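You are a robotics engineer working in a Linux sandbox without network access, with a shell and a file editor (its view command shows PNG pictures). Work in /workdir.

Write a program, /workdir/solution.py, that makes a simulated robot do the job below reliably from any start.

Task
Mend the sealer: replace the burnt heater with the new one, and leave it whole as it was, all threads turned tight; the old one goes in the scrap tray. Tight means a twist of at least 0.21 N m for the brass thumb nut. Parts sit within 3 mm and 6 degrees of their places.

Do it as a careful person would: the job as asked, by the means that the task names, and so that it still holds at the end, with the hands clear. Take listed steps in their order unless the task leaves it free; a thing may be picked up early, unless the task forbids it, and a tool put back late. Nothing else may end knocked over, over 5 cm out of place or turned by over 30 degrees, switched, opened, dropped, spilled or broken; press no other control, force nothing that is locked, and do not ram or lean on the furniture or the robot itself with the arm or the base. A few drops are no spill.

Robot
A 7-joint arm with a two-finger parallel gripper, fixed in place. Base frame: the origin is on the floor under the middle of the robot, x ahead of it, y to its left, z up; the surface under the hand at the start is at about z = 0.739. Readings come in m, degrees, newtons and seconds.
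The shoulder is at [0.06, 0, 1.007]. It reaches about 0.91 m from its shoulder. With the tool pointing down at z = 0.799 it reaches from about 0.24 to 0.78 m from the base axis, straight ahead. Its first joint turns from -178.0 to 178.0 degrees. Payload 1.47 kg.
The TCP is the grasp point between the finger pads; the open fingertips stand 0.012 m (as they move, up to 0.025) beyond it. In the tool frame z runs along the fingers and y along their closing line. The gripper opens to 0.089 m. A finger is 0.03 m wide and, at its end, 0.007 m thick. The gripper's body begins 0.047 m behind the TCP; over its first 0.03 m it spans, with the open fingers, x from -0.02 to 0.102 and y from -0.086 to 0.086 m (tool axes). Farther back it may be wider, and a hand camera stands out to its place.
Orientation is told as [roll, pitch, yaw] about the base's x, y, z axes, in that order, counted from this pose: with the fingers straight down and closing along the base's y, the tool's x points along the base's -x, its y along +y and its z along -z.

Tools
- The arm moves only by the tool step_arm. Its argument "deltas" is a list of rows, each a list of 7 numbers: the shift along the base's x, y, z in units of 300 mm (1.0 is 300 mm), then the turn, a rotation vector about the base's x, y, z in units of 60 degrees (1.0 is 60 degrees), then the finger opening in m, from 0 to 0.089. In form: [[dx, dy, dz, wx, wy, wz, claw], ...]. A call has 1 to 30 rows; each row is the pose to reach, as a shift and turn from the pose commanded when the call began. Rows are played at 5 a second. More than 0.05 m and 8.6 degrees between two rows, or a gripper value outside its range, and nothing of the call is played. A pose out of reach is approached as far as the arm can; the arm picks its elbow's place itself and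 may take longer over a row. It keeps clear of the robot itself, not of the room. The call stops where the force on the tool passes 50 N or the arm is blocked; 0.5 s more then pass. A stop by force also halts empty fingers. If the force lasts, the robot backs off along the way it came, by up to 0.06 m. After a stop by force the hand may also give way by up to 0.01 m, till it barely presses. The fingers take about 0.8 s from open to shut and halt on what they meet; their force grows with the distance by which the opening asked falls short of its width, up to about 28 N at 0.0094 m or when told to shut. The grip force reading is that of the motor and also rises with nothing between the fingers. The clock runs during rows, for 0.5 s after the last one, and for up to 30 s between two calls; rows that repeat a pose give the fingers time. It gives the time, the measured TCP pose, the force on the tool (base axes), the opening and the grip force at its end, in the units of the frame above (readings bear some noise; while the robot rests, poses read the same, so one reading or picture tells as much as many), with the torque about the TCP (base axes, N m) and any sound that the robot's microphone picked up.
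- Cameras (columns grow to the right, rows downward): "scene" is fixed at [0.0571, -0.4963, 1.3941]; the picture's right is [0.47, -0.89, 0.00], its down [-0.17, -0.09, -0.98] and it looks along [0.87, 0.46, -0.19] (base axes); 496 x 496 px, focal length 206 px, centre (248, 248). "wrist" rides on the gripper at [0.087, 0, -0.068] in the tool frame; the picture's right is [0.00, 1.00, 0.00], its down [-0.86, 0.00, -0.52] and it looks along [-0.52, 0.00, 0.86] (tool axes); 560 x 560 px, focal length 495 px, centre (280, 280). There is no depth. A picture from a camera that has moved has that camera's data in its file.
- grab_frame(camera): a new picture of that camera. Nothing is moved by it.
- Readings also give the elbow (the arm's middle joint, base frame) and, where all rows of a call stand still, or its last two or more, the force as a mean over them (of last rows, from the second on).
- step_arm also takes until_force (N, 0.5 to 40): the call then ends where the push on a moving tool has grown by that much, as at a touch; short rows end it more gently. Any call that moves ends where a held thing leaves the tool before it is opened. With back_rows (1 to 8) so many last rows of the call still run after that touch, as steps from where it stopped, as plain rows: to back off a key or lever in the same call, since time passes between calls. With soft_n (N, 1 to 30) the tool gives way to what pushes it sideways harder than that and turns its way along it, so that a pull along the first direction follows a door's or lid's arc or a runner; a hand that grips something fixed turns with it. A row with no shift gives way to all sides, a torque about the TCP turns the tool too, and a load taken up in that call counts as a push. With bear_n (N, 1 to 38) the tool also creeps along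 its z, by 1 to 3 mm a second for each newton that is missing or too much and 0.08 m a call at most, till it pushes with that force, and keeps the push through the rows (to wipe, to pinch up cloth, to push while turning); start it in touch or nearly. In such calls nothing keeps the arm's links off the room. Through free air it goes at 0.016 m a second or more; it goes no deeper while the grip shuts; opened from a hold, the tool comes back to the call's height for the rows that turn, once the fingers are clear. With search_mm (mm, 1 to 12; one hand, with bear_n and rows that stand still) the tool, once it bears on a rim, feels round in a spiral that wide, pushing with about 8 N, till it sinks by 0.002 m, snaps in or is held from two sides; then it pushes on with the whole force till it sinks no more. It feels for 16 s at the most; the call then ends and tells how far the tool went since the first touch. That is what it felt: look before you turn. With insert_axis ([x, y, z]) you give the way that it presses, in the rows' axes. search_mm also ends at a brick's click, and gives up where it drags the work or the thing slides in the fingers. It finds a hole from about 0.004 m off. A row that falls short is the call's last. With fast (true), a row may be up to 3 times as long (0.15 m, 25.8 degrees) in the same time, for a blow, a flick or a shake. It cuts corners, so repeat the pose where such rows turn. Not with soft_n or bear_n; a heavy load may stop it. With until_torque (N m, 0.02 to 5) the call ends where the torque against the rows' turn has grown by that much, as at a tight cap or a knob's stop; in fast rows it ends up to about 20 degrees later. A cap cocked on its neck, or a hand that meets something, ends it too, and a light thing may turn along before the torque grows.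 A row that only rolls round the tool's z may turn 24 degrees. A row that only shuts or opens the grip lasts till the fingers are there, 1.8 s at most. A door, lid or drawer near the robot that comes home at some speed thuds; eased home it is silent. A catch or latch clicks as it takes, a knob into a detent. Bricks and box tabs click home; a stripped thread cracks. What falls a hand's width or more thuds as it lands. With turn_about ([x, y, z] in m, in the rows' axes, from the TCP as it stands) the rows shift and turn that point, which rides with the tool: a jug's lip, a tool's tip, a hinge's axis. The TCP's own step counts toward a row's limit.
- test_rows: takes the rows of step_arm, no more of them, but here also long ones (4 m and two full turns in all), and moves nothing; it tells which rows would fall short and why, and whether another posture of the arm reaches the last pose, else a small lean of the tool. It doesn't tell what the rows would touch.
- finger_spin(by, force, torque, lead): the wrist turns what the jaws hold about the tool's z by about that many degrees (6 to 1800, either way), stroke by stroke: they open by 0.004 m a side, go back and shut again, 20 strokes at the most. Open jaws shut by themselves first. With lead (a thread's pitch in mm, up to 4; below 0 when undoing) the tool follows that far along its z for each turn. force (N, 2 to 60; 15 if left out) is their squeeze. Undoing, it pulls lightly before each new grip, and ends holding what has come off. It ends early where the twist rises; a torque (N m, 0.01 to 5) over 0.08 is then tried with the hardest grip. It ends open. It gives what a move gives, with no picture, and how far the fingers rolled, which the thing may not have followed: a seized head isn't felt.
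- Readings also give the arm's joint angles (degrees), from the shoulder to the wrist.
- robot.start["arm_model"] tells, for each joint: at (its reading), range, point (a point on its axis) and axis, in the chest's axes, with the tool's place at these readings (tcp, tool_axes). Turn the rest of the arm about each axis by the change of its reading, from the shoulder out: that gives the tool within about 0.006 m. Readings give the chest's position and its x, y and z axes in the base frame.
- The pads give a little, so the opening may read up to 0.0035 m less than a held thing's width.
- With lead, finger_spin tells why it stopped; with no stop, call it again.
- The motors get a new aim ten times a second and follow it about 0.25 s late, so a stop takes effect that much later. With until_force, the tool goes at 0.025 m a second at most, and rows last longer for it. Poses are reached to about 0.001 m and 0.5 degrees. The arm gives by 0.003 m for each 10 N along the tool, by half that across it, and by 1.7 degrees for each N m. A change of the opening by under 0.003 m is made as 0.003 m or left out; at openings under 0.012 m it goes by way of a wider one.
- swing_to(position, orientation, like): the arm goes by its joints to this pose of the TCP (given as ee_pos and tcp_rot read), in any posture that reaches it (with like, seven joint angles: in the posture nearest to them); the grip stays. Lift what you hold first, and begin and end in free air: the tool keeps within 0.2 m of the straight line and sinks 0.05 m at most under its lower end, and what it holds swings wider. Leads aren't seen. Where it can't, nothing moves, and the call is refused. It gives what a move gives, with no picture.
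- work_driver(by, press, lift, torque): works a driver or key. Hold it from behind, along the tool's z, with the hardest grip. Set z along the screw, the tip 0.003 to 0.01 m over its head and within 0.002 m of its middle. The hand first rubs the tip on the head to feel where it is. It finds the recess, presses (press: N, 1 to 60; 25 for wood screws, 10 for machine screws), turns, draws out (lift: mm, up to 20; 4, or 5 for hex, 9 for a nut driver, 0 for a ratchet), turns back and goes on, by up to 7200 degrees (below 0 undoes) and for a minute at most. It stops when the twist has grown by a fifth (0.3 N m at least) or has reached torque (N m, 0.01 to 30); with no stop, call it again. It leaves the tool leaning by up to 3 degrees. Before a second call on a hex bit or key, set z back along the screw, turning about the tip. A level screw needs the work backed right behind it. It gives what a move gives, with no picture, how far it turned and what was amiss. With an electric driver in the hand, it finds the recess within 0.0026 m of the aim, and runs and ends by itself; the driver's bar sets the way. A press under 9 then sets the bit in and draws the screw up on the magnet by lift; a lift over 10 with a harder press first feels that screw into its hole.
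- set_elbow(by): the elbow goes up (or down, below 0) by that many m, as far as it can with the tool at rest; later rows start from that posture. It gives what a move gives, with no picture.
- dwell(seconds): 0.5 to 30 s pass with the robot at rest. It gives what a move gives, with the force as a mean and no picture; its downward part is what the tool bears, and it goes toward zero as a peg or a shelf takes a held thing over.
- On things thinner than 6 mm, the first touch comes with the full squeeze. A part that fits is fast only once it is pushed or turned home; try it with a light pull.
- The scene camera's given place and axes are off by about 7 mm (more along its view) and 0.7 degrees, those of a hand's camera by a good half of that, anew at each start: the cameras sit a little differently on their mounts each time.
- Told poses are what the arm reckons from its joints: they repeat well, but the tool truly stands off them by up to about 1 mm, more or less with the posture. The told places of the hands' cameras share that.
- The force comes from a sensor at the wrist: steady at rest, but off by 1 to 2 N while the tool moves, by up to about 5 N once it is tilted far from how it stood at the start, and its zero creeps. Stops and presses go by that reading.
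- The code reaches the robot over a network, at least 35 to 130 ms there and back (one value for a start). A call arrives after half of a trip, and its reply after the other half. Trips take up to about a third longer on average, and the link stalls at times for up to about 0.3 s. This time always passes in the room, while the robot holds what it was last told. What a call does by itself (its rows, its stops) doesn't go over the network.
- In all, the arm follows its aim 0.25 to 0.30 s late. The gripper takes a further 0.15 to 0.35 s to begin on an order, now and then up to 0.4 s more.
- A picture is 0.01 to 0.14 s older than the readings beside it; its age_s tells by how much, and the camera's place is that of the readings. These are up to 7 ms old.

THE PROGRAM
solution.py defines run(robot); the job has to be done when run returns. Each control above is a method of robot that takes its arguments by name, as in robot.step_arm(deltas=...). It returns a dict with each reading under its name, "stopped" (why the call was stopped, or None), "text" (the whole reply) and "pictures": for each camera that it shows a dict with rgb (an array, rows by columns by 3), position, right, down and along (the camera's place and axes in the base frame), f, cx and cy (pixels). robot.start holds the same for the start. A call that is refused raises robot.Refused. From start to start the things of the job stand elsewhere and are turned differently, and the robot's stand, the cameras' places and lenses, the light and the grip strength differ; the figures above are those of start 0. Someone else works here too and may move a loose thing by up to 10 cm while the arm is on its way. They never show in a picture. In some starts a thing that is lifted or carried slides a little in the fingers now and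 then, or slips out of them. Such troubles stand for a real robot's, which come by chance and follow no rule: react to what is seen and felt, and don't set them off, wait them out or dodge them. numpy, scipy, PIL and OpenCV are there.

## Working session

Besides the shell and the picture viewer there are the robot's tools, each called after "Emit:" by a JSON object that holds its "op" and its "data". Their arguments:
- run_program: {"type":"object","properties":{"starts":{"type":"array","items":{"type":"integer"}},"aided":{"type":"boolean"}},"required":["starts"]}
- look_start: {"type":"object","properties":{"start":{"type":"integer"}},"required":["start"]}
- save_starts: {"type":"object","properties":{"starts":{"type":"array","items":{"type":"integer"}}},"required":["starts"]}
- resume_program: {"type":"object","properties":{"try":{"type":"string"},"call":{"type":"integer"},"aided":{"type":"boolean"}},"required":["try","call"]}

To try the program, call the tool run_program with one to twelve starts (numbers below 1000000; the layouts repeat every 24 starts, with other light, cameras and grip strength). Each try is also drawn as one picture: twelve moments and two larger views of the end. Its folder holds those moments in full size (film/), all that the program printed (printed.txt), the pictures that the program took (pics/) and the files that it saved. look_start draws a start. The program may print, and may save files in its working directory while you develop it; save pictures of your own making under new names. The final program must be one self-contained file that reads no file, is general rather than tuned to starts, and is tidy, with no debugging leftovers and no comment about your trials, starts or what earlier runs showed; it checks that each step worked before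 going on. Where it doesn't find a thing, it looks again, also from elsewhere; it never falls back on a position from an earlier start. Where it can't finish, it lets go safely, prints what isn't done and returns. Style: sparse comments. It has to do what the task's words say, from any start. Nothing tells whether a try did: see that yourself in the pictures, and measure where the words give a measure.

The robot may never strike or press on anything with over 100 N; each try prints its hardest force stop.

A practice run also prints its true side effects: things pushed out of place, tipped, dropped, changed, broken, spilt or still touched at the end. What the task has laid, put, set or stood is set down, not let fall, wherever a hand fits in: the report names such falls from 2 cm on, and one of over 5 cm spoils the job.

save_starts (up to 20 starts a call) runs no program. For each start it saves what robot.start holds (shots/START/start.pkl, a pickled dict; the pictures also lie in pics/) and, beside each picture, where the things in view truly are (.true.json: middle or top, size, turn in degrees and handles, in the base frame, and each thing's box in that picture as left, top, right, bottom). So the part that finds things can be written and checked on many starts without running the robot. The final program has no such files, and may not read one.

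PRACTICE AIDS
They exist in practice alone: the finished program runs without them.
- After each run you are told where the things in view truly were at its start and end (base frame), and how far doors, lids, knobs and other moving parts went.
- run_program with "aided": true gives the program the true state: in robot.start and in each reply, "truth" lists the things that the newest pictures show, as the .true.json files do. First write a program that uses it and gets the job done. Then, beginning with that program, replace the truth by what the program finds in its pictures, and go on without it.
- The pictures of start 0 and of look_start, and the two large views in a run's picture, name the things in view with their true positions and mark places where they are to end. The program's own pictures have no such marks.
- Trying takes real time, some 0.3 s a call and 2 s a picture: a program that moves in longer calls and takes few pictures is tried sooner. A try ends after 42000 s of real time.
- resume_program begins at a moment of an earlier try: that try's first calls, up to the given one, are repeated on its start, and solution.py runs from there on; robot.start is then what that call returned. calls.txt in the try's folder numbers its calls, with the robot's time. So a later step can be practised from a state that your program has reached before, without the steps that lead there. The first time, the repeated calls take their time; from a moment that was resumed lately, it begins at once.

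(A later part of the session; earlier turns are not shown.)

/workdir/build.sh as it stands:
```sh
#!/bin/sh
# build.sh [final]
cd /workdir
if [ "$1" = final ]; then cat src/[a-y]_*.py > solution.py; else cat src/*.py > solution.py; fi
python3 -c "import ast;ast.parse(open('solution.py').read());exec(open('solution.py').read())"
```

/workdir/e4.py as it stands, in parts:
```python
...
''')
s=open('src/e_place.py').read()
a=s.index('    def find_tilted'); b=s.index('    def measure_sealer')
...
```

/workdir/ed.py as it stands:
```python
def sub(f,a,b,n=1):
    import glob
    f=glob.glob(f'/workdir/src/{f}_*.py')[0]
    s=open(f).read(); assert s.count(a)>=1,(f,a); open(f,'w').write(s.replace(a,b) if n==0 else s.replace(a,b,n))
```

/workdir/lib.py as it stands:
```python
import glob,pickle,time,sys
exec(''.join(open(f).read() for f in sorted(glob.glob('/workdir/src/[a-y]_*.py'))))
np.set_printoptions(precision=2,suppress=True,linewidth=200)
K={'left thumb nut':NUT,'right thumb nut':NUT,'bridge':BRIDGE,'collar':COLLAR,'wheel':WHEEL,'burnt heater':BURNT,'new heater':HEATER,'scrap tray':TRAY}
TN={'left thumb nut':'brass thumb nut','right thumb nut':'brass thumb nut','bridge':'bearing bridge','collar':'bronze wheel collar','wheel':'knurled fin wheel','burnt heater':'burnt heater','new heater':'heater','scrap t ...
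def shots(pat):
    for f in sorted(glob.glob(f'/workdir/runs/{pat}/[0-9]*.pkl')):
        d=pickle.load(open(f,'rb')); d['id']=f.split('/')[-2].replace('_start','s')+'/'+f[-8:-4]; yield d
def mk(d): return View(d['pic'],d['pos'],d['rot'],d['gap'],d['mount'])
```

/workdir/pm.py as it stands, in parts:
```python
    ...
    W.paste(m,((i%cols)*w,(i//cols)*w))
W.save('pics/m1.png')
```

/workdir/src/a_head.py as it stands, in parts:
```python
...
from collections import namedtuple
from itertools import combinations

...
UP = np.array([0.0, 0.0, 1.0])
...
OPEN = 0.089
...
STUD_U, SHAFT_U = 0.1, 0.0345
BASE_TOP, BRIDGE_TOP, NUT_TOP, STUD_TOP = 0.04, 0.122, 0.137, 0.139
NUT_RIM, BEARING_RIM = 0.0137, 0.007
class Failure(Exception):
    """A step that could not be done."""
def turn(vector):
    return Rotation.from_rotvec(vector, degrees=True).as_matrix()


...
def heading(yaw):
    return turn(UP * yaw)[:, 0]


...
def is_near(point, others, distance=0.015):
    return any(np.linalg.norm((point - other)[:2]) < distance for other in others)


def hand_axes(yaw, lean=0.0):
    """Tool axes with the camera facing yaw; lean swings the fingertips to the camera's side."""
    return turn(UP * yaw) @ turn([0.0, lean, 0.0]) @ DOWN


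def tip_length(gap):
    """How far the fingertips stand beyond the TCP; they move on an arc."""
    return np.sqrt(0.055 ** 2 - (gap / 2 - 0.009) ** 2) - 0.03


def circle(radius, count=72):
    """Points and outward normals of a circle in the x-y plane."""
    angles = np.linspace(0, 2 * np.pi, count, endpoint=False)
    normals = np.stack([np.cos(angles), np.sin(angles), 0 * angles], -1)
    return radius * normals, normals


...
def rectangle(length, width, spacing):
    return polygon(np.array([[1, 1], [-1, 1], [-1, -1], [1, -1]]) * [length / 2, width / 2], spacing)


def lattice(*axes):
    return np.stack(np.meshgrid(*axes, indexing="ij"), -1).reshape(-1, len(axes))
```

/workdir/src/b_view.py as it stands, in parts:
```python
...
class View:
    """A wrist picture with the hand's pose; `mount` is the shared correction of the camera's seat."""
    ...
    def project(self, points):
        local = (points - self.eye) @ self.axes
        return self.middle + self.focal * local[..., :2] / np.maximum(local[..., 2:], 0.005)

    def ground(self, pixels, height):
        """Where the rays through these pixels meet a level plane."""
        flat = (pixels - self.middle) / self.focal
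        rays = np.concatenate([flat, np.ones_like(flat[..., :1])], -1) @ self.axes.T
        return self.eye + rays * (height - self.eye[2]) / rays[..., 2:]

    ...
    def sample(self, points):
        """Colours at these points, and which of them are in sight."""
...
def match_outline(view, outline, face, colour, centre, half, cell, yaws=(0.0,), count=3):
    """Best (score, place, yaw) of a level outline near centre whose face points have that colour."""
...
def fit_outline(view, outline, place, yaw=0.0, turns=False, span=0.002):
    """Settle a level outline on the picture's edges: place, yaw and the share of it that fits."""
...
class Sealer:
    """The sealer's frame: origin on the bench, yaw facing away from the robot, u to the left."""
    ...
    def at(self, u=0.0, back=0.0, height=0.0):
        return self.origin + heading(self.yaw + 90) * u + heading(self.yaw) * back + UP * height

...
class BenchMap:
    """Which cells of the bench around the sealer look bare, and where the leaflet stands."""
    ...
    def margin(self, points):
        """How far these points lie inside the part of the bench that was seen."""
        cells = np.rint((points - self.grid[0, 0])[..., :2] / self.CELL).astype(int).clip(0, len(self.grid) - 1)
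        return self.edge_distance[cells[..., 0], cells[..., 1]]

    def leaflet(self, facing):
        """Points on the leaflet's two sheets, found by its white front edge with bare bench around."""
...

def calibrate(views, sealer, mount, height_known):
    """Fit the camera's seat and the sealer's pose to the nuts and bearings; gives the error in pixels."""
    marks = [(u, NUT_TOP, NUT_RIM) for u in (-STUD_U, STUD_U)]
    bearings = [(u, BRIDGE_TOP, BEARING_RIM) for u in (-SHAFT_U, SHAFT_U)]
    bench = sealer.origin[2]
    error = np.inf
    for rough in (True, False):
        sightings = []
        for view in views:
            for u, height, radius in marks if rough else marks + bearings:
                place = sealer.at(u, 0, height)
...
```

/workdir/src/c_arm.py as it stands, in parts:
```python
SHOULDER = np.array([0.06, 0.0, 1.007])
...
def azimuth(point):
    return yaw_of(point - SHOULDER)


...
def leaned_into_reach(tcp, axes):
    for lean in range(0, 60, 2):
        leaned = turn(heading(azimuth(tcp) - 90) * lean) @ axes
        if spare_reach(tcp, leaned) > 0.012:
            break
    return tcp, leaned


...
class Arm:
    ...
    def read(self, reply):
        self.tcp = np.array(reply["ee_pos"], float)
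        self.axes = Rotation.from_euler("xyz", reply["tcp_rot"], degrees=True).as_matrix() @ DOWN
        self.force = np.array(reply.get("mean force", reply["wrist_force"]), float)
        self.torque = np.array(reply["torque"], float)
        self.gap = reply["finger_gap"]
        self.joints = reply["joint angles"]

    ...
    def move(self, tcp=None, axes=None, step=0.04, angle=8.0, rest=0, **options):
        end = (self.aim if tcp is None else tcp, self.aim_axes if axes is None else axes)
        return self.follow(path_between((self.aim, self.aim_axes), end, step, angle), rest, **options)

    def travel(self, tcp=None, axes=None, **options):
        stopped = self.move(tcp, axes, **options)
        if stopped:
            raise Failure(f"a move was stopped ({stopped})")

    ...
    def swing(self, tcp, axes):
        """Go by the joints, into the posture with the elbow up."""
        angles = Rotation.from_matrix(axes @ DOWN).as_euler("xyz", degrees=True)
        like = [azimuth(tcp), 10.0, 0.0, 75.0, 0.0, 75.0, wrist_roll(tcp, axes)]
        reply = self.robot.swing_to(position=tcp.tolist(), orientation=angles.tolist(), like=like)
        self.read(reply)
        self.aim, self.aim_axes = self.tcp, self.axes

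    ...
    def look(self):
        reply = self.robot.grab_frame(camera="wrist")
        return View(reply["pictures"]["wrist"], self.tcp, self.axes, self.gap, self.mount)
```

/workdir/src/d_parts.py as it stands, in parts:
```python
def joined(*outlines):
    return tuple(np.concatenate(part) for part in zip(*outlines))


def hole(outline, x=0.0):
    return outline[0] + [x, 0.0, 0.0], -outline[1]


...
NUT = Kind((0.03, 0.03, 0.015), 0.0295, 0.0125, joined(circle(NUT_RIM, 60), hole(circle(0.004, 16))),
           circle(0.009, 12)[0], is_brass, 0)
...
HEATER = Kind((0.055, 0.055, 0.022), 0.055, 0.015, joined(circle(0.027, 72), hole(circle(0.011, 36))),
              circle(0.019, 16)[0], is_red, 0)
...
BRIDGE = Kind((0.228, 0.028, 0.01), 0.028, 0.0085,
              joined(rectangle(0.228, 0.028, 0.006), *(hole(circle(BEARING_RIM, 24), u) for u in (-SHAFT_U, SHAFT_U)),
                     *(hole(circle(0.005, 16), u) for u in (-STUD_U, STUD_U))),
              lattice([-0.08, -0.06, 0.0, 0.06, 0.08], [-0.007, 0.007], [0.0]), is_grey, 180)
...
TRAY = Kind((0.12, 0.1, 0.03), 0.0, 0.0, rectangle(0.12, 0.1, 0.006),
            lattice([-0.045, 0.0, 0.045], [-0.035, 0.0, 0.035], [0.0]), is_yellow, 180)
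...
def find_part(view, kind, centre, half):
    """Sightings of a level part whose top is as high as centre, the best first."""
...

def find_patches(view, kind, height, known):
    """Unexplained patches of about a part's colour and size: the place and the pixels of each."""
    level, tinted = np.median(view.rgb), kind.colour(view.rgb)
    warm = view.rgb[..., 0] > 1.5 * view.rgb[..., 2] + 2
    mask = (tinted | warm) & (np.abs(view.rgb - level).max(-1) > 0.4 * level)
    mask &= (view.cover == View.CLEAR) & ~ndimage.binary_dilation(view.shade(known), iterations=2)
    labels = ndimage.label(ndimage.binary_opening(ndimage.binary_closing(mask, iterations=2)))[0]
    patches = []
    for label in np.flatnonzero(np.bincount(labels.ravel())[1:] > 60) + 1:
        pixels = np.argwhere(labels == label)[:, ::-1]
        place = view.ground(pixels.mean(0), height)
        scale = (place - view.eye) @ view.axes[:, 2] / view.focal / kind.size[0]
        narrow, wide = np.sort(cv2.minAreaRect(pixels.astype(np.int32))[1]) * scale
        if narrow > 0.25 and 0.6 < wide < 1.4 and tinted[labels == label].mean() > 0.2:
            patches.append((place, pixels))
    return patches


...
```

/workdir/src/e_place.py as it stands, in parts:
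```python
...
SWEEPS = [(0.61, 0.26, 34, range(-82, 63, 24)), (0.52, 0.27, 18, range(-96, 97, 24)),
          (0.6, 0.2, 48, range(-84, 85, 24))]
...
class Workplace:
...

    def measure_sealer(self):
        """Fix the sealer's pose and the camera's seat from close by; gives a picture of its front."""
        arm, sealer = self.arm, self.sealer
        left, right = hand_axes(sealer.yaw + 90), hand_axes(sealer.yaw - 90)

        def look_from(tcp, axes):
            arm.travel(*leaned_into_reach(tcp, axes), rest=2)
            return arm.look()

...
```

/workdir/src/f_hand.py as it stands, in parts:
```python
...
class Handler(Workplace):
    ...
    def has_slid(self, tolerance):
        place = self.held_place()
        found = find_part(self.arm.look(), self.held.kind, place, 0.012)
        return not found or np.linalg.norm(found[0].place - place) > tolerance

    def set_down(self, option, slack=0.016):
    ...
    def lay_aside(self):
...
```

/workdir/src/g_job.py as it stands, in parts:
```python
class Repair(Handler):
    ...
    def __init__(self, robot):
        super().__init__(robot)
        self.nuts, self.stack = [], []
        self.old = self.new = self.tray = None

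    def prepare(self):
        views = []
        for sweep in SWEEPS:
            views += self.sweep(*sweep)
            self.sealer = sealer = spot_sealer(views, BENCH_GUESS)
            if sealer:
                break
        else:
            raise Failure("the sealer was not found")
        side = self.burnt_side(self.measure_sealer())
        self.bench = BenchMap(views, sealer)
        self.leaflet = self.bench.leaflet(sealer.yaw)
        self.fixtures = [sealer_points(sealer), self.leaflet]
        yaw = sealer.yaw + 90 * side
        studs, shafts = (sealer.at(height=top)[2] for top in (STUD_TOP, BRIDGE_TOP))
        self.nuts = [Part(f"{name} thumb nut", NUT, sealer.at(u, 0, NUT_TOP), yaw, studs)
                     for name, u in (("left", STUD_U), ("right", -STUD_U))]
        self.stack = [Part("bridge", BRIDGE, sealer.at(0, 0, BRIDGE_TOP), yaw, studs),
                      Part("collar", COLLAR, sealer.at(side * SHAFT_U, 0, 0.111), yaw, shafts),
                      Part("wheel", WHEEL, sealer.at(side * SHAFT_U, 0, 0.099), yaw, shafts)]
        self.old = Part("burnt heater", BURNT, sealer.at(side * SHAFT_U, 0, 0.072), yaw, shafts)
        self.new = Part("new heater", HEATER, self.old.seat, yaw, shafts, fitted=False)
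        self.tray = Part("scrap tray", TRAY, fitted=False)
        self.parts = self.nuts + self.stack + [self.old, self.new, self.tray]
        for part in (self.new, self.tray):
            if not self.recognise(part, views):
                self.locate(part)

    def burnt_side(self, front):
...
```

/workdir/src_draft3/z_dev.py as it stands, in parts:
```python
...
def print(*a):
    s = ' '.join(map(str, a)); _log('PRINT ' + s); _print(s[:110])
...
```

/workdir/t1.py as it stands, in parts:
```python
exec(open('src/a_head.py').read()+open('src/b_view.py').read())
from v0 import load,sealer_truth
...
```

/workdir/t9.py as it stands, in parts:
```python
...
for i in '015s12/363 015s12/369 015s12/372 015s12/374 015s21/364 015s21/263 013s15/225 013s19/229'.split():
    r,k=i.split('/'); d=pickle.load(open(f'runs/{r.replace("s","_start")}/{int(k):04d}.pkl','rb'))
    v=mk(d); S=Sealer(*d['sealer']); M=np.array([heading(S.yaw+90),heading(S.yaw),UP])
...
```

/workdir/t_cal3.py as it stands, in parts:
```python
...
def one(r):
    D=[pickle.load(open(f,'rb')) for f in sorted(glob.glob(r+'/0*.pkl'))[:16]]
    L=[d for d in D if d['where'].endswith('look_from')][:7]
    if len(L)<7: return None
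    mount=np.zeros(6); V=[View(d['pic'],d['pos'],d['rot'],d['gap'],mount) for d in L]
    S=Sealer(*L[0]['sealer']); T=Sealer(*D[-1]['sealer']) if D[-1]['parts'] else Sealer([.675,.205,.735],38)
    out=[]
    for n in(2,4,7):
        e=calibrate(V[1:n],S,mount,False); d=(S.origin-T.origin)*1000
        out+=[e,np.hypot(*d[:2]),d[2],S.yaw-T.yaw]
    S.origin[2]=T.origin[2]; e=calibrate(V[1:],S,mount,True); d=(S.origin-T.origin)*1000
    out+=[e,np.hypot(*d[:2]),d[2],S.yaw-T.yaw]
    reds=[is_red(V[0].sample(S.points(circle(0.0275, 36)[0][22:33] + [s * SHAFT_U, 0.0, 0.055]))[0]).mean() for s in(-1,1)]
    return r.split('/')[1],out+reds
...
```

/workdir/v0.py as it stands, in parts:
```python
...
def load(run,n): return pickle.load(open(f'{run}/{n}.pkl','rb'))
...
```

```bash
cd /workdir && python3 - <<'E'
from ed import sub
s=open('src/b_view.py').read(); i=s.index('\n\ndef calibrate('); open('src/b_view.py','w').write(s[:i])
sub('d','''def find_patches(''','''def find_marks(view, sealer, rough):
    """(u, height, pixel, weight) of the nuts that show in a picture and, unless rough, of the bearings."""
    marks = [(u, NUT_TOP, NUT_RIM, 1.0) for u in (-STUD_U, STUD_U)]
    if not rough:
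        marks += [(u, BRIDGE_TOP, BEARING_RIM, 0.4) for u in (-SHAFT_U, SHAFT_U)]
    for u, height, radius, weight in marks:
        place = sealer.at(u, 0, height)
        if rough:
            found = [nut for rise in (-0.012, 0.0, 0.012) for nut in find_part(view, NUT, place + UP * rise, 0.035)
                     if nut.score > NUT.plain]
            if not found:
                continue
            place = max(found, key=lambda nut: nut.score).place
        place, _, share = fit_outline(view, circle(radius), place, span=0.0008)
        if share > 0.6 and view.sample(place + circle(radius)[0])[1].mean() > 0.75:
            yield u, height, view.project(place), weight


def calibrate(views, sealer, mount, height_known=False):
    """Fit the camera's seat and the sealer's pose to the nuts and bearings; gives the error in pixels."""
    bench, doubt = sealer.origin[2], 0.0001 if height_known else 0.015

    def misfit(state, sightings):
        mount[:], sealer.origin[:], sealer.yaw = state[:6], state[6:9], state[9]
        seen = [(view.project(sealer.at(u, 0, height)) - pixel) * weight
                for view, u, height, pixel, weight in sightings]
        return np.concatenate(seen + [state[:3] / 0.006, state[3:6] / 0.6, [(state[8] - bench) / doubt]])

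    for rough in (True, False):
        marks = [(view, *mark) for view in views for mark in find_marks(view, sealer, rough)]
        if len(marks) < max(2, len(views) - 1):
            return np.inf
        fit = least_squares(misfit, [*mount, *sealer.origin, sealer.yaw], loss="soft_l1", args=(marks,),
                            x_scale=[0.001] * 3 + [0.3] * 3 + [0.001] * 3 + [0.3])
        errors = misfit(fit.x, marks)[:2 * len(marks)]
    return np.sqrt(np.mean(errors ** 2))


def find_patches(''')
s=open('src/e_place.py').read(); i=s.index('    def measure_sealer(')
open('src/e_place.py','w').write(s[:i]+'''    def measure_sealer(self, aside):
        """Fix the sealer's pose and the camera's seat from close by; gives a picture of its front."""
        arm, sealer, views = self.arm, self.sealer, []
        left, right = hand_axes(sealer.yaw + 90), hand_axes(sealer.yaw - 90)

        def look_from(axes, *stands):
            for u, back, height in stands:
                arm.travel(*leaned_into_reach(sealer.at(u, back - aside, height), axes), rest=2)
                views.append(arm.look())
            if len(views) > 1 and calibrate(views, sealer, arm.mount) > 1.5:
                raise Failure("the sealer could not be measured")

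        for middle in np.linspace(azimuth(arm.tcp), azimuth(sealer.origin), 3)[1:]:
            arm.swing(SHOULDER + heading(middle) * 0.55 + UP * 0.2, hand_axes(middle + 180, 20))
        look_from(turn(heading(sealer.yaw - 90) * 42) @ left, (-0.06, -0.16, 0.23))
        arm.swing(*leaned_into_reach(sealer.at(-0.04, -0.03, 0.27), left))
        look_from(left, (-0.055, -0.01, 0.27))
        look_from(left, (-STUD_U, 0, 0.185), (STUD_U, 0, 0.185))
        for axes in (left, right):
            arm.travel(*leaned_into_reach(sealer.at(0.04, -0.05, 0.27), axes))
        look_from(right, (0.05, -0.01, 0.27), (STUD_U, 0, 0.185), (-STUD_U, 0, 0.185))
        self.feel_bridge(right)
        if calibrate(views[1:], sealer, arm.mount, height_known=True) > 1.0:
            raise Failure("the bridge was not felt where it was seen")
        return views[0]

    def feel_bridge(self, axes):
        """Take the sealer's height from a touch on its bridge."""
        arm, sealer = self.arm, self.sealer
        arm.claw = 0.0
        arm.travel(sealer.at(0, 0, 0.185), axes)
        arm.travel(sealer.at(0, 0, BRIDGE_TOP + tip_length(0) + 0.014), step=0.02, rest=1)
        if not arm.move(arm.aim - UP * 0.028, step=0.0008, until_force=3):
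            raise Failure("the bridge was not felt")
        sealer.origin[2] = arm.tcp[2] - tip_length(0) - BRIDGE_TOP - 0.0003
        arm.travel(sealer.at(0, 0, 0.185), axes)
        arm.claw = OPEN
        arm.travel(sealer.at(0, -0.06, 0.2))
''')
sub('g','''        views = []
        for sweep in SWEEPS:
''','''        self.arm.claw, self.arm.mount[:] = OPEN, 0.0
        views = []
        for sweep in SWEEPS:
''')
sub('g','self.burnt_side(self.measure_sealer())','self.burnt_side(self.measure_sealer(next(self.asides)))')
sub('g','''        self.old = self.new = self.tray = None
''','''        self.old = self.new = self.tray = None
        self.asides = cycle((0.0, 0.015, 0.03))
''')
sub('a','import combinations','import combinations, cycle')
E
sed -i 's/calibrate(V\[1:n\],S,mount,False)/calibrate(V[:n],S,mount,False)/' t_cal3.py; time python3 t_cal3.py
```

```text
73
med [ 0.16  2.37  0.2  -0.05  0.26  2.39  0.17  0.    0.32  0.03  0.04 -0.    0.31  0.01  0.    0.    0.91  0.  ]
min [ 0.06  0.08 -3.27 -0.45  0.12  0.02 -1.45 -0.11  0.21  0.   -1.28 -0.05  0.2   0.   -0.   -0.02  0.82  0.  ]
max [0.46 8.7  1.8  0.47 0.5  8.1  1.86 0.37 0.62 0.17 1.48 0.42 0.61 0.17 0.   0.44 1.   0.  ]
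['015_start21', '019_start47', '015_start21', '014_start23', '014_start21', '019_start29', '012_start17', '021_start110']
[array([ 0.25,  1.49, -0.77,  0.11,  0.28,  2.25, -0.51,  0.37,  0.35,  0.17, -0.16,  0.42,  0.29,  0.17, -0.  ,  0.44,  0.91,  0.  ])]
[('011_start9', array([0.23, 0.35, 0.53, 0.49])), ('012_start17', array([0.08, 0.28, 0.6 , 0.61])), ('014_start21', array([0.37, 0.46, 0.62, 0.25])), ('015_start21', array([0.46, 0.5 , 0.59, 0.23]))]
real	2m44.237s
user	4m33.712s
sys	0m18.082s
```

```bash
cd /workdir && for r in 022_start113 021_start99 019_start45 019_start47; do echo == $r; grep -A1 -E 'LOOK fit.*(sight|has_slid) bridge' runs/$r/log.txt | grep -v '^--' | paste - - | sed -E 's/LOOK fit\.//; s/take_stock.lay_aside.//; s/take.pick_up.//; s/ bridge\s+FIND//; s/ \|.*//' | tr '\n' ';'; echo; done
```

```text
== 022_start113
323 sight 0.80 [-0.1 -0.1  0. ] y86.9;327 sight 0.48 [ 2.2  0.3 -0. ] y86.9;330 slide_on.has_slid 0.44 [ 1.7  1.  -0. ] y87.0;334 set_down.has_slid 0.43 [ 2.  -0.3 -0. ] y87.1;340 sight 0.78 [-0.6 -0.2  0. ] y87.0;344 sight 0.47 [ 1.2  0.8 -0. ] y87.1;347 slide_on.has_slid 0.43 [ 1.3  1.  -0. ] y87.0;351 set_down.has_slid 0.45 [ 0.6  0.1 -0. ] y87.0;357 sight 0.80 [-0.9  0.7  0. ] y87.0;361 sight 0.48 [ 1.1  0.4 -0. ] y87.0;364 slide_on.has_slid 0.45 [ 1.4  1.  -0. ] y86.9;368 set_down.has_slid 0.46 [ 1.7  0.4 -0. ] y87.1;374 sight 0.79 [-0.6 -0.2  0. ] y87.1;378 sight 0.46 [ 1.1  1.7 -0. ] y87.0;381 slide_on.has_slid 0.40 [-1.   0.5  0. ] y87.0;
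== 021_start99
301 sight 0.70 [ 0.7 -0.   0. ] y90.5;305 sight 0.36 [0.3 0.3 0. ] y90.7;308 slide_on.has_slid 0.32 [-1.6 -0.2  0. ] y90.8;312 set_down.has_slid 0.36 [-1.8 -0.3  0. ] y90.7;318 sight 0.70 [-1.2 -0.1 -0. ] y90.7;322 sight 0.36 [ 1.1  0.1 -0. ] y90.7;325 slide_on.has_slid 0.32 [-0.4  0.2  0. ] y90.8;
== 019_start45
318 sight 0.69 [ 0.9  0.5 -0. ] y128.3;322 sight 0.46 [0.9 1.1 0. ] y128.0;325 slide_on.has_slid 0.34 [ 2.3 -0.1  0. ] y128.4;329 set_down.has_slid 0.40 [ 2. -0.  0.] y128.3;335 sight 0.69 [-0.5  1.2  0. ] y128.4;339 sight 0.46 [0.7 0.5 0. ] y128.4;342 slide_on.has_slid 0.39 [-0.4  0.2  0. ] y128.5;
== 019_start47
302 sight 0.79 [-0.9  0.4  0. ] y122.1;306 sight 0.49 [0.6 0.1 0. ] y122.1;314 sight 0.79 [-1.8 -0.4  0. ] y129.3;318 sight 0.51 [ 1.7  0.2 -0. ] y129.2;326 sight 0.80 [-1.7 -0.3 -0. ] y130.1;330 sight 0.51 [1.7 0.  0. ] y130.2;333 slide_on.has_slid 0.43 [-0.8  0.  -0. ] y122.4;
```

```bash
cd /workdir && cat > ov.py <<'E'
from lib import *
from PIL import Image
ims=[]
for n in sys.argv[1:]:
    r,k=n.split('/'); d=pickle.load(open(f'runs/{r.replace("s","_start")}/{int(k):04d}.pkl','rb')); v=mk(d)
    p=d['pos']+d['rot']@d['held'][1] if d['held'] else d['parts']['bridge'][0]
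    f=find_part(v,BRIDGE,p,.012)[0]
    im=cv2.resize(np.asarray(d['pic']['rgb']),None,fx=2,fy=2,interpolation=cv2.INTER_CUBIC)
    for q in v.project(f.place+BRIDGE.outline[0]@turn(UP*f.yaw).T): cv2.circle(im,tuple(int(round(x*2+.5)) for x in q),1,(255,0,0),-1)
    ims.append(im[::-1,::-1][:900,410:710])
Image.fromarray(np.hstack(ims)).save('pics/m1.png')
E
python3 ov.py 022s113/327 022s113/330 022s113/381 019s45/325
```

```text
(no output)
```

View /workdir/pics/m1.png

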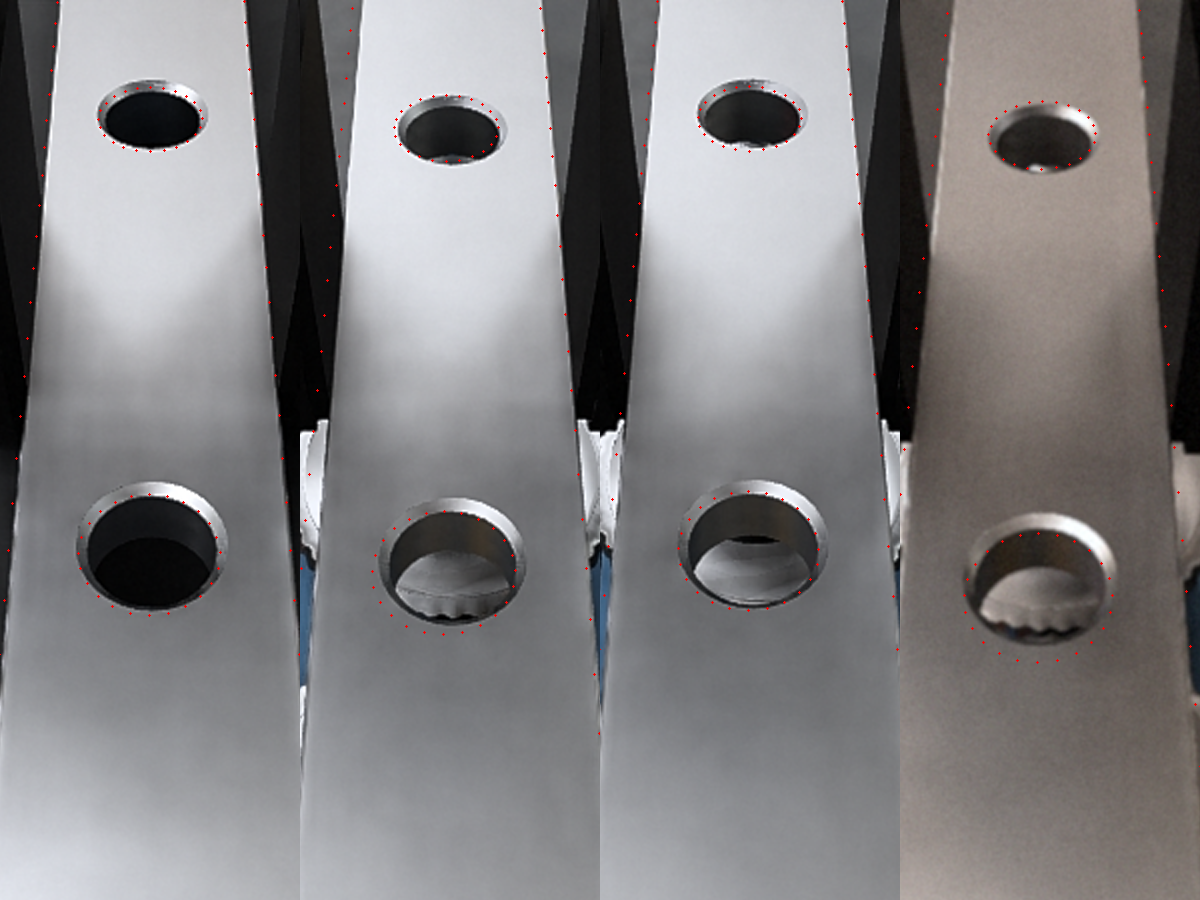

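```bash
cd /workdir && cat > t_br.py <<'E'
from lib import *
from multiprocessing import Pool
import os
if not os.path.exists('/tmp/br.pkl'):
    T=[]; R=[]; C=[]
    for r in sorted(glob.glob('runs/0[12]*_start*')):
        D=[d for d in shots(r.split('/')[1]) if d['part']=='bridge']
        for a,b,c in zip(D,D[1:],D[2:]):
            if a['where'].endswith('pick_up.sight') and b['where'].endswith('pick_up.sight') and b['gap']<.04 and c['where'].endswith('slide_on.has_slid'): T.append((a,b,c))
        R+=[d for d in D if d['where']=='remove.lay_aside.set_down.has_slid']; C+=[d for d in D if d['where'].endswith('check_seated')]
    pickle.dump((T,R,C),open('/tmp/br.pkl','wb'))
T,R,C=pickle.load(open('/tmp/br.pkl','rb'))
def kind(r1,r2,z,w):
    def h(r,n,u):
        p,m=hole(circle(r,n),u); return p-UP*z,m
    return BRIDGE._replace(outline=joined(rectangle(0.228,w,0.006),*(h(r1,24,u) for u in(-SHAFT_U,SHAFT_U)),*(h(r2,16,u) for u in(-STUD_U,STUD_U))))
def ev(par):
    k=kind(*par); O=[]
    for a,b,c in T:
        fa=find_part(mk(a),k,a['parts']['bridge'][0],.04)[0]; fb=find_part(mk(b),k,fa.place,.006)[0]
        off=(fb.place-b['pos'])@b['rot']*[1,0,1]; p=c['pos']+c['rot']@off; fc=find_part(mk(c),k,p,.012)[0]
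        O.append([*((fb.place-fa.place)@b['rot'])[:2],*((fc.place-p)@c['rot'])[:2],fa.score,fb.score,fc.score])
    O=np.array(O); Q=[]
    for d in C:
        S=Sealer(*d['sealer']); f=find_part(mk(d),k,S.at(0,0,BRIDGE_TOP),.006)[0]; Q.append([((f.place-S.at(0,0,BRIDGE_TOP))@d['rot'])[0]*1000,f.score])
    Q=np.array(Q); e=O[:,:4]*1000; m=np.median(e,0)
    return f"{np.array(par)*1000} n{len(O)} med {m} mad {1.48*np.median(abs(e-m),0)} far {np.sort(np.hypot(e[:,2],e[:,3]))[-7:]} score {O[:,4:].min(0)} seat {np.median(Q[:,0]):.2f} {abs(Q[:,0]).max():.2f} {Q[:,1].min():.2f}"
if __name__=='__main__':
    for s in Pool(2).map(ev,[(.007,.005,0,.028),(.0066,.0046,.001,.028),(.0064,.0045,.001,.028),(.0066,.0046,.001,.0274)]): print(s)
E
time python3 t_br.py
```

```text
[ 7.  5.  0. 28.] n55 med [ 0.5   0.64 -0.09  0.25] mad [0.54 0.56 0.47 0.37] far [1.52 1.62 1.68 1.69 1.85 2.02 2.32] score [0.69 0.36 0.31] seat -0.23 1.29 0.48
[ 6.6  4.6  1.  28. ] n55 med [ 0.07  0.6  -0.05  0.09] mad [0.3  0.54 0.35 0.22] far [1.81 1.82 1.83 1.85 1.9  2.41 2.48] score [0.7  0.37 0.32] seat -0.35 1.10 0.47
[ 6.4  4.5  1.  28. ] n55 med [-0.02  0.59  0.02  0.08] mad [0.27 0.52 0.36 0.21] far [1.63 1.99 2.06 2.07 2.24 2.48 2.49] score [0.7  0.37 0.32] seat -0.47 1.16 0.46
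[ 6.6  4.6  1.  27.4] n55 med [-0.08  0.59  0.05  0.08] mad [0.26 0.54 0.38 0.22] far [0.84 1.57 2.02 2.07 2.13 2.16 2.43] score [0.7  0.37 0.32] seat -0.48 1.15 0.48
real	1m38.414s
user	3m8.366s
sys	0m1.812s
```

```bash
cd /workdir && cat > t_br2.py <<'E'
from lib import *
from multiprocessing import Pool
import os
T,R,C=pickle.load(open('/tmp/br.pkl','rb'))
def coarse(t):
    a,b,c=t
    fa=find_part(mk(a),BRIDGE,a['parts']['bridge'][0],.04)[0]; fb=find_part(mk(b),BRIDGE,fa.place,.006)[0]
    off=(fb.place-b['pos'])@b['rot']*[1,0,1]; return [tuple(f) for f in(fa,fb,find_part(mk(c),BRIDGE,c['pos']+c['rot']@off,.012)[0])]
def seat(d): return tuple(find_part(mk(d),BRIDGE,Sealer(*d['sealer']).at(0,0,BRIDGE_TOP),.006)[0])
if not os.path.exists('/tmp/br2.pkl'): pickle.dump((list(map(coarse,T)),list(map(seat,C))),open('/tmp/br2.pkl','wb'))
FT,FC=pickle.load(open('/tmp/br2.pkl','rb'))
def ev(par):
    r1,r2,z,fit=par
    H=joined(*(hole(circle(r1,24),u) for u in(-SHAFT_U,SHAFT_U)),*(hole(circle(r2,16),u) for u in(-STUD_U,STUD_U)))
    def ref(d,f):
        v=mk(d); m=match_outline(v,H,BRIDGE.face,is_grey,f[1]-UP*z,.004,.0004,(f[2],),1)
        if not m: return f[1],0
        p=m[0][1]
        if fit: p=fit_outline(v,H,p,f[2],False,.0006)[0]
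        return p+UP*z,m[0][0]
    O=[]
    for (a,b,c),F in zip(T,FT):
        (pa,sa),(pb,sb),(pc,sc)=[ref(d,f) for d,f in zip((a,b,c),F)]
        off=(pb-b['pos'])@b['rot']*[1,0,1]; p=c['pos']+c['rot']@off
        O.append([*((pb-pa)@b['rot'])[:2],*((pc-p)@c['rot'])[:2],sa,sb,sc])
    O=np.array(O); Q=[]
    for d,f in zip(C,FC):
        p,s=ref(d,f); Q.append([((p-Sealer(*d['sealer']).at(0,0,BRIDGE_TOP))@d['rot'])[0]*1000,s])
    Q=np.array(Q); e=O[:,:4]*1000; m=np.median(e,0)
    return f"{np.array(par)*1000} med {m} mad {1.48*np.median(abs(e-m),0)} ab {np.sort(abs(e[:,0]))[-3:]} far {np.sort(np.hypot(e[:,2],e[:,3]))[-6:]} score {O[:,4:].min(0)} seat {np.median(Q[:,0]):.2f} {abs(Q[:,0]).max():.2f} {Q[:,1].min():.2f}"
if __name__=='__main__':
    for s in Pool(2).map(ev,[(.0066,.0046,.001,0),(.0066,.0046,.001,1),(.0064,.0045,.001,1),(.0075,.0055,0,1)]): print(s)
E
time python3 t_br2.py
```

```text
[6.6 4.6 1.  0. ] med [-0.06  0.43  0.09  0.06] mad [0.27 0.56 0.43 0.23] ab [0.59 0.65 1.04] far [2.   2.07 2.17 2.2  2.37 2.56] score [0.63 0.43 0.38] seat -0.30 0.98 0.46
[   6.6    4.6    1.  1000. ] med [0.01 0.65 0.03 0.13] mad [0.29 0.54 0.35 0.21] ab [0.52 0.72 1.24] far [1.64 1.76 1.99 2.05 2.36 2.65] score [0.63 0.43 0.38] seat -0.50 1.16 0.46
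[   6.4    4.5    1.  1000. ] med [0.01 0.63 0.05 0.08] mad [0.29 0.55 0.36 0.2 ] ab [0.73 1.19 1.26] far [1.8  2.44 2.67 2.8  2.81 3.16] score [0.64 0.4  0.36] seat -0.47 1.17 0.46
[   7.5    5.5    0.  1000. ] med [0.09 0.53 0.04 0.  ] mad [0.28 0.55 0.33 0.2 ] ab [0.72 1.04 1.27] far [1.93 2.88 3.15 3.21 3.46 4.23] score [0.5  0.34 0.32] seat -0.57 1.28 0.47
real	2m54.655s
user	4m40.702s
sys	0m19.466s
```

```bash
cd /workdir && python3 - <<'E'
from ed import sub
sub('d','''def hole(outline, x=0.0):
    return outline[0] + [x, 0.0, 0.0], -outline[1]''','''def hole(outline, x=0.0, sunk=0.0):
    return outline[0] + [x, 0.0, -sunk], -outline[1]''')
sub('d','''              joined(rectangle(0.228, 0.028, 0.006), *(hole(circle(BEARING_RIM, 24), u) for u in (-SHAFT_U, SHAFT_U)),
                     *(hole(circle(0.005, 16), u) for u in (-STUD_U, STUD_U))),''','''              joined(rectangle(0.228, 0.0274, 0.006),
                     *(hole(circle(0.0066, 24), u, 0.001) for u in (-SHAFT_U, SHAFT_U)),
                     *(hole(circle(0.0046, 16), u, 0.001) for u in (-STUD_U, STUD_U))),''')
sub('d','''        self.false_leads = []

    @property''','''        self.false_leads, self.slides = [], 0

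    @property''')
sub('f','''        if self.has_slid(0.0013):
''','''        if self.has_slid(0.0013 + 0.0005 * part.slides):
            part.slides += 1
''')
E
cat > t_map.py <<'E'
from lib import *
from multiprocessing import Pool
def one(r):
    D=[pickle.load(open(f,'rb')) for f in sorted(glob.glob(r+'/0*.pkl'))[:16]]
    if len(D)<16 or not D[-1]['parts']: return None
    L=[d for d in D if d['where']=='prepare.sweep'][:7]; mount=np.zeros(6)
    V=[View(d['pic'],d['pos'],d['rot'],d['gap'],mount) for d in L]; T=Sealer(*D[-1]['sealer'])
    nuts=[m for v in V for m in match_outline(v,circle(NUT_RIM,32),circle(.009,12)[0],is_brass,v.ground(v.middle,.74+NUT_TOP),.33,.0015)]
    tr=[max([m[0] for m in nuts if is_near(m[1],[T.at(u)],.03)],default=0) for u in(-.1,.1)]
    fl=max([m[0] for m in nuts if not is_near(m[1],[T.at(-.1),T.at(.1)],.03)],default=0)
    mount[:]=D[-1]['mount']; B=BenchMap(V,T); lf=B.leaflet(T.yaw)
    g=np.array([T.at(u,b) for u,b in lattice(np.arange(-0.34, 0.35, 0.02), np.arange(-0.26, 0.01, 0.02))]); mg=B.margin(g)
    c=(lf.mean(0)-T.origin) if len(lf) else np.zeros(3)
    sc=[]
    for k,n in((HEATER,'new heater'),(TRAY,'scrap tray')):
        F=[]
        for v in V:
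            ce=v.ground(v.middle,T.origin[2]+k.size[2]); F+=find_part(v,k,ce,.65*np.linalg.norm(ce-v.eye))
        p=D[-1]['parts'][n][0]
        sc+=[max([f.score for f in F if is_near(f.place,[p],.03)],default=0),max([f.score for f in F if not is_near(f.place,[p],.05)],default=0)]
    return r.split('/')[1],[*tr,fl,(mg>.06).sum(),B.margin(T.at(0,-.18)),c@heading(T.yaw+90),c@heading(T.yaw),*sc]
if __name__=='__main__':
    R=[x for x in Pool(2).map(one,sorted(glob.glob('runs/'+sys.argv[1]))) if x]
    A=np.array([r[1] for r in R])
    for j,n in enumerate('nutR nutL false free margin leafU leafB heater false tray false'.split()):
        o=np.argsort(A[:,j]); print(n,A[o[:3],j],R[o[0]][0],'med %.2f'%np.median(A[:,j]),A[o[-3:],j],R[o[-1]][0])
E
time python3 t_map.py '0[12][129]_start*'
```

```text
nutR [0.79 0.8  0.8 ] 021_start96 med 0.84 [0.87 0.87 0.88] 011_start1
nutL [0.77 0.78 0.79] 021_start100 med 0.85 [0.88 0.88 0.88] 011_start7
false [0.33 0.33 0.33] 021_start110 med 0.37 [0.4  0.4  0.41] 021_start104
free [475. 477. 490.] 011_start8 med 490.00 [490. 490. 490.] 022_start119
margin [0.18 0.18 0.18] 012_start15 med 0.19 [0.2  0.22 0.22] 021_start100
leafU [-0.15 -0.15 -0.13] 021_start112 med -0.00 [0.06 0.07 0.07] 021_start103
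leafB [0.19 0.19 0.22] 019_start29 med 0.29 [0.33 0.36 0.36] 022_start109
heater [0.84 0.86 0.86] 011_start9 med 0.89 [0.9 0.9 0.9] 011_start16
false [0. 0. 0.] 012_start17 med 0.16 [0.18 0.2  0.23] 019_start29
tray [0.85 0.86 0.86] 021_start103 med 0.87 [0.91 0.91 0.91] 011_start11
false [0.18 0.18 0.19] 019_start45 med 0.21 [0.25 0.25 0.28] 022_start108
real	3m51.461s
user	6m40.562s
sys	0m14.567s
```

```bash
cd /workdir && ./build.sh && awk 'length>120{print FILENAME": "FNR": "length}' src/[a-y]*.py
```

```text
(no output)
```

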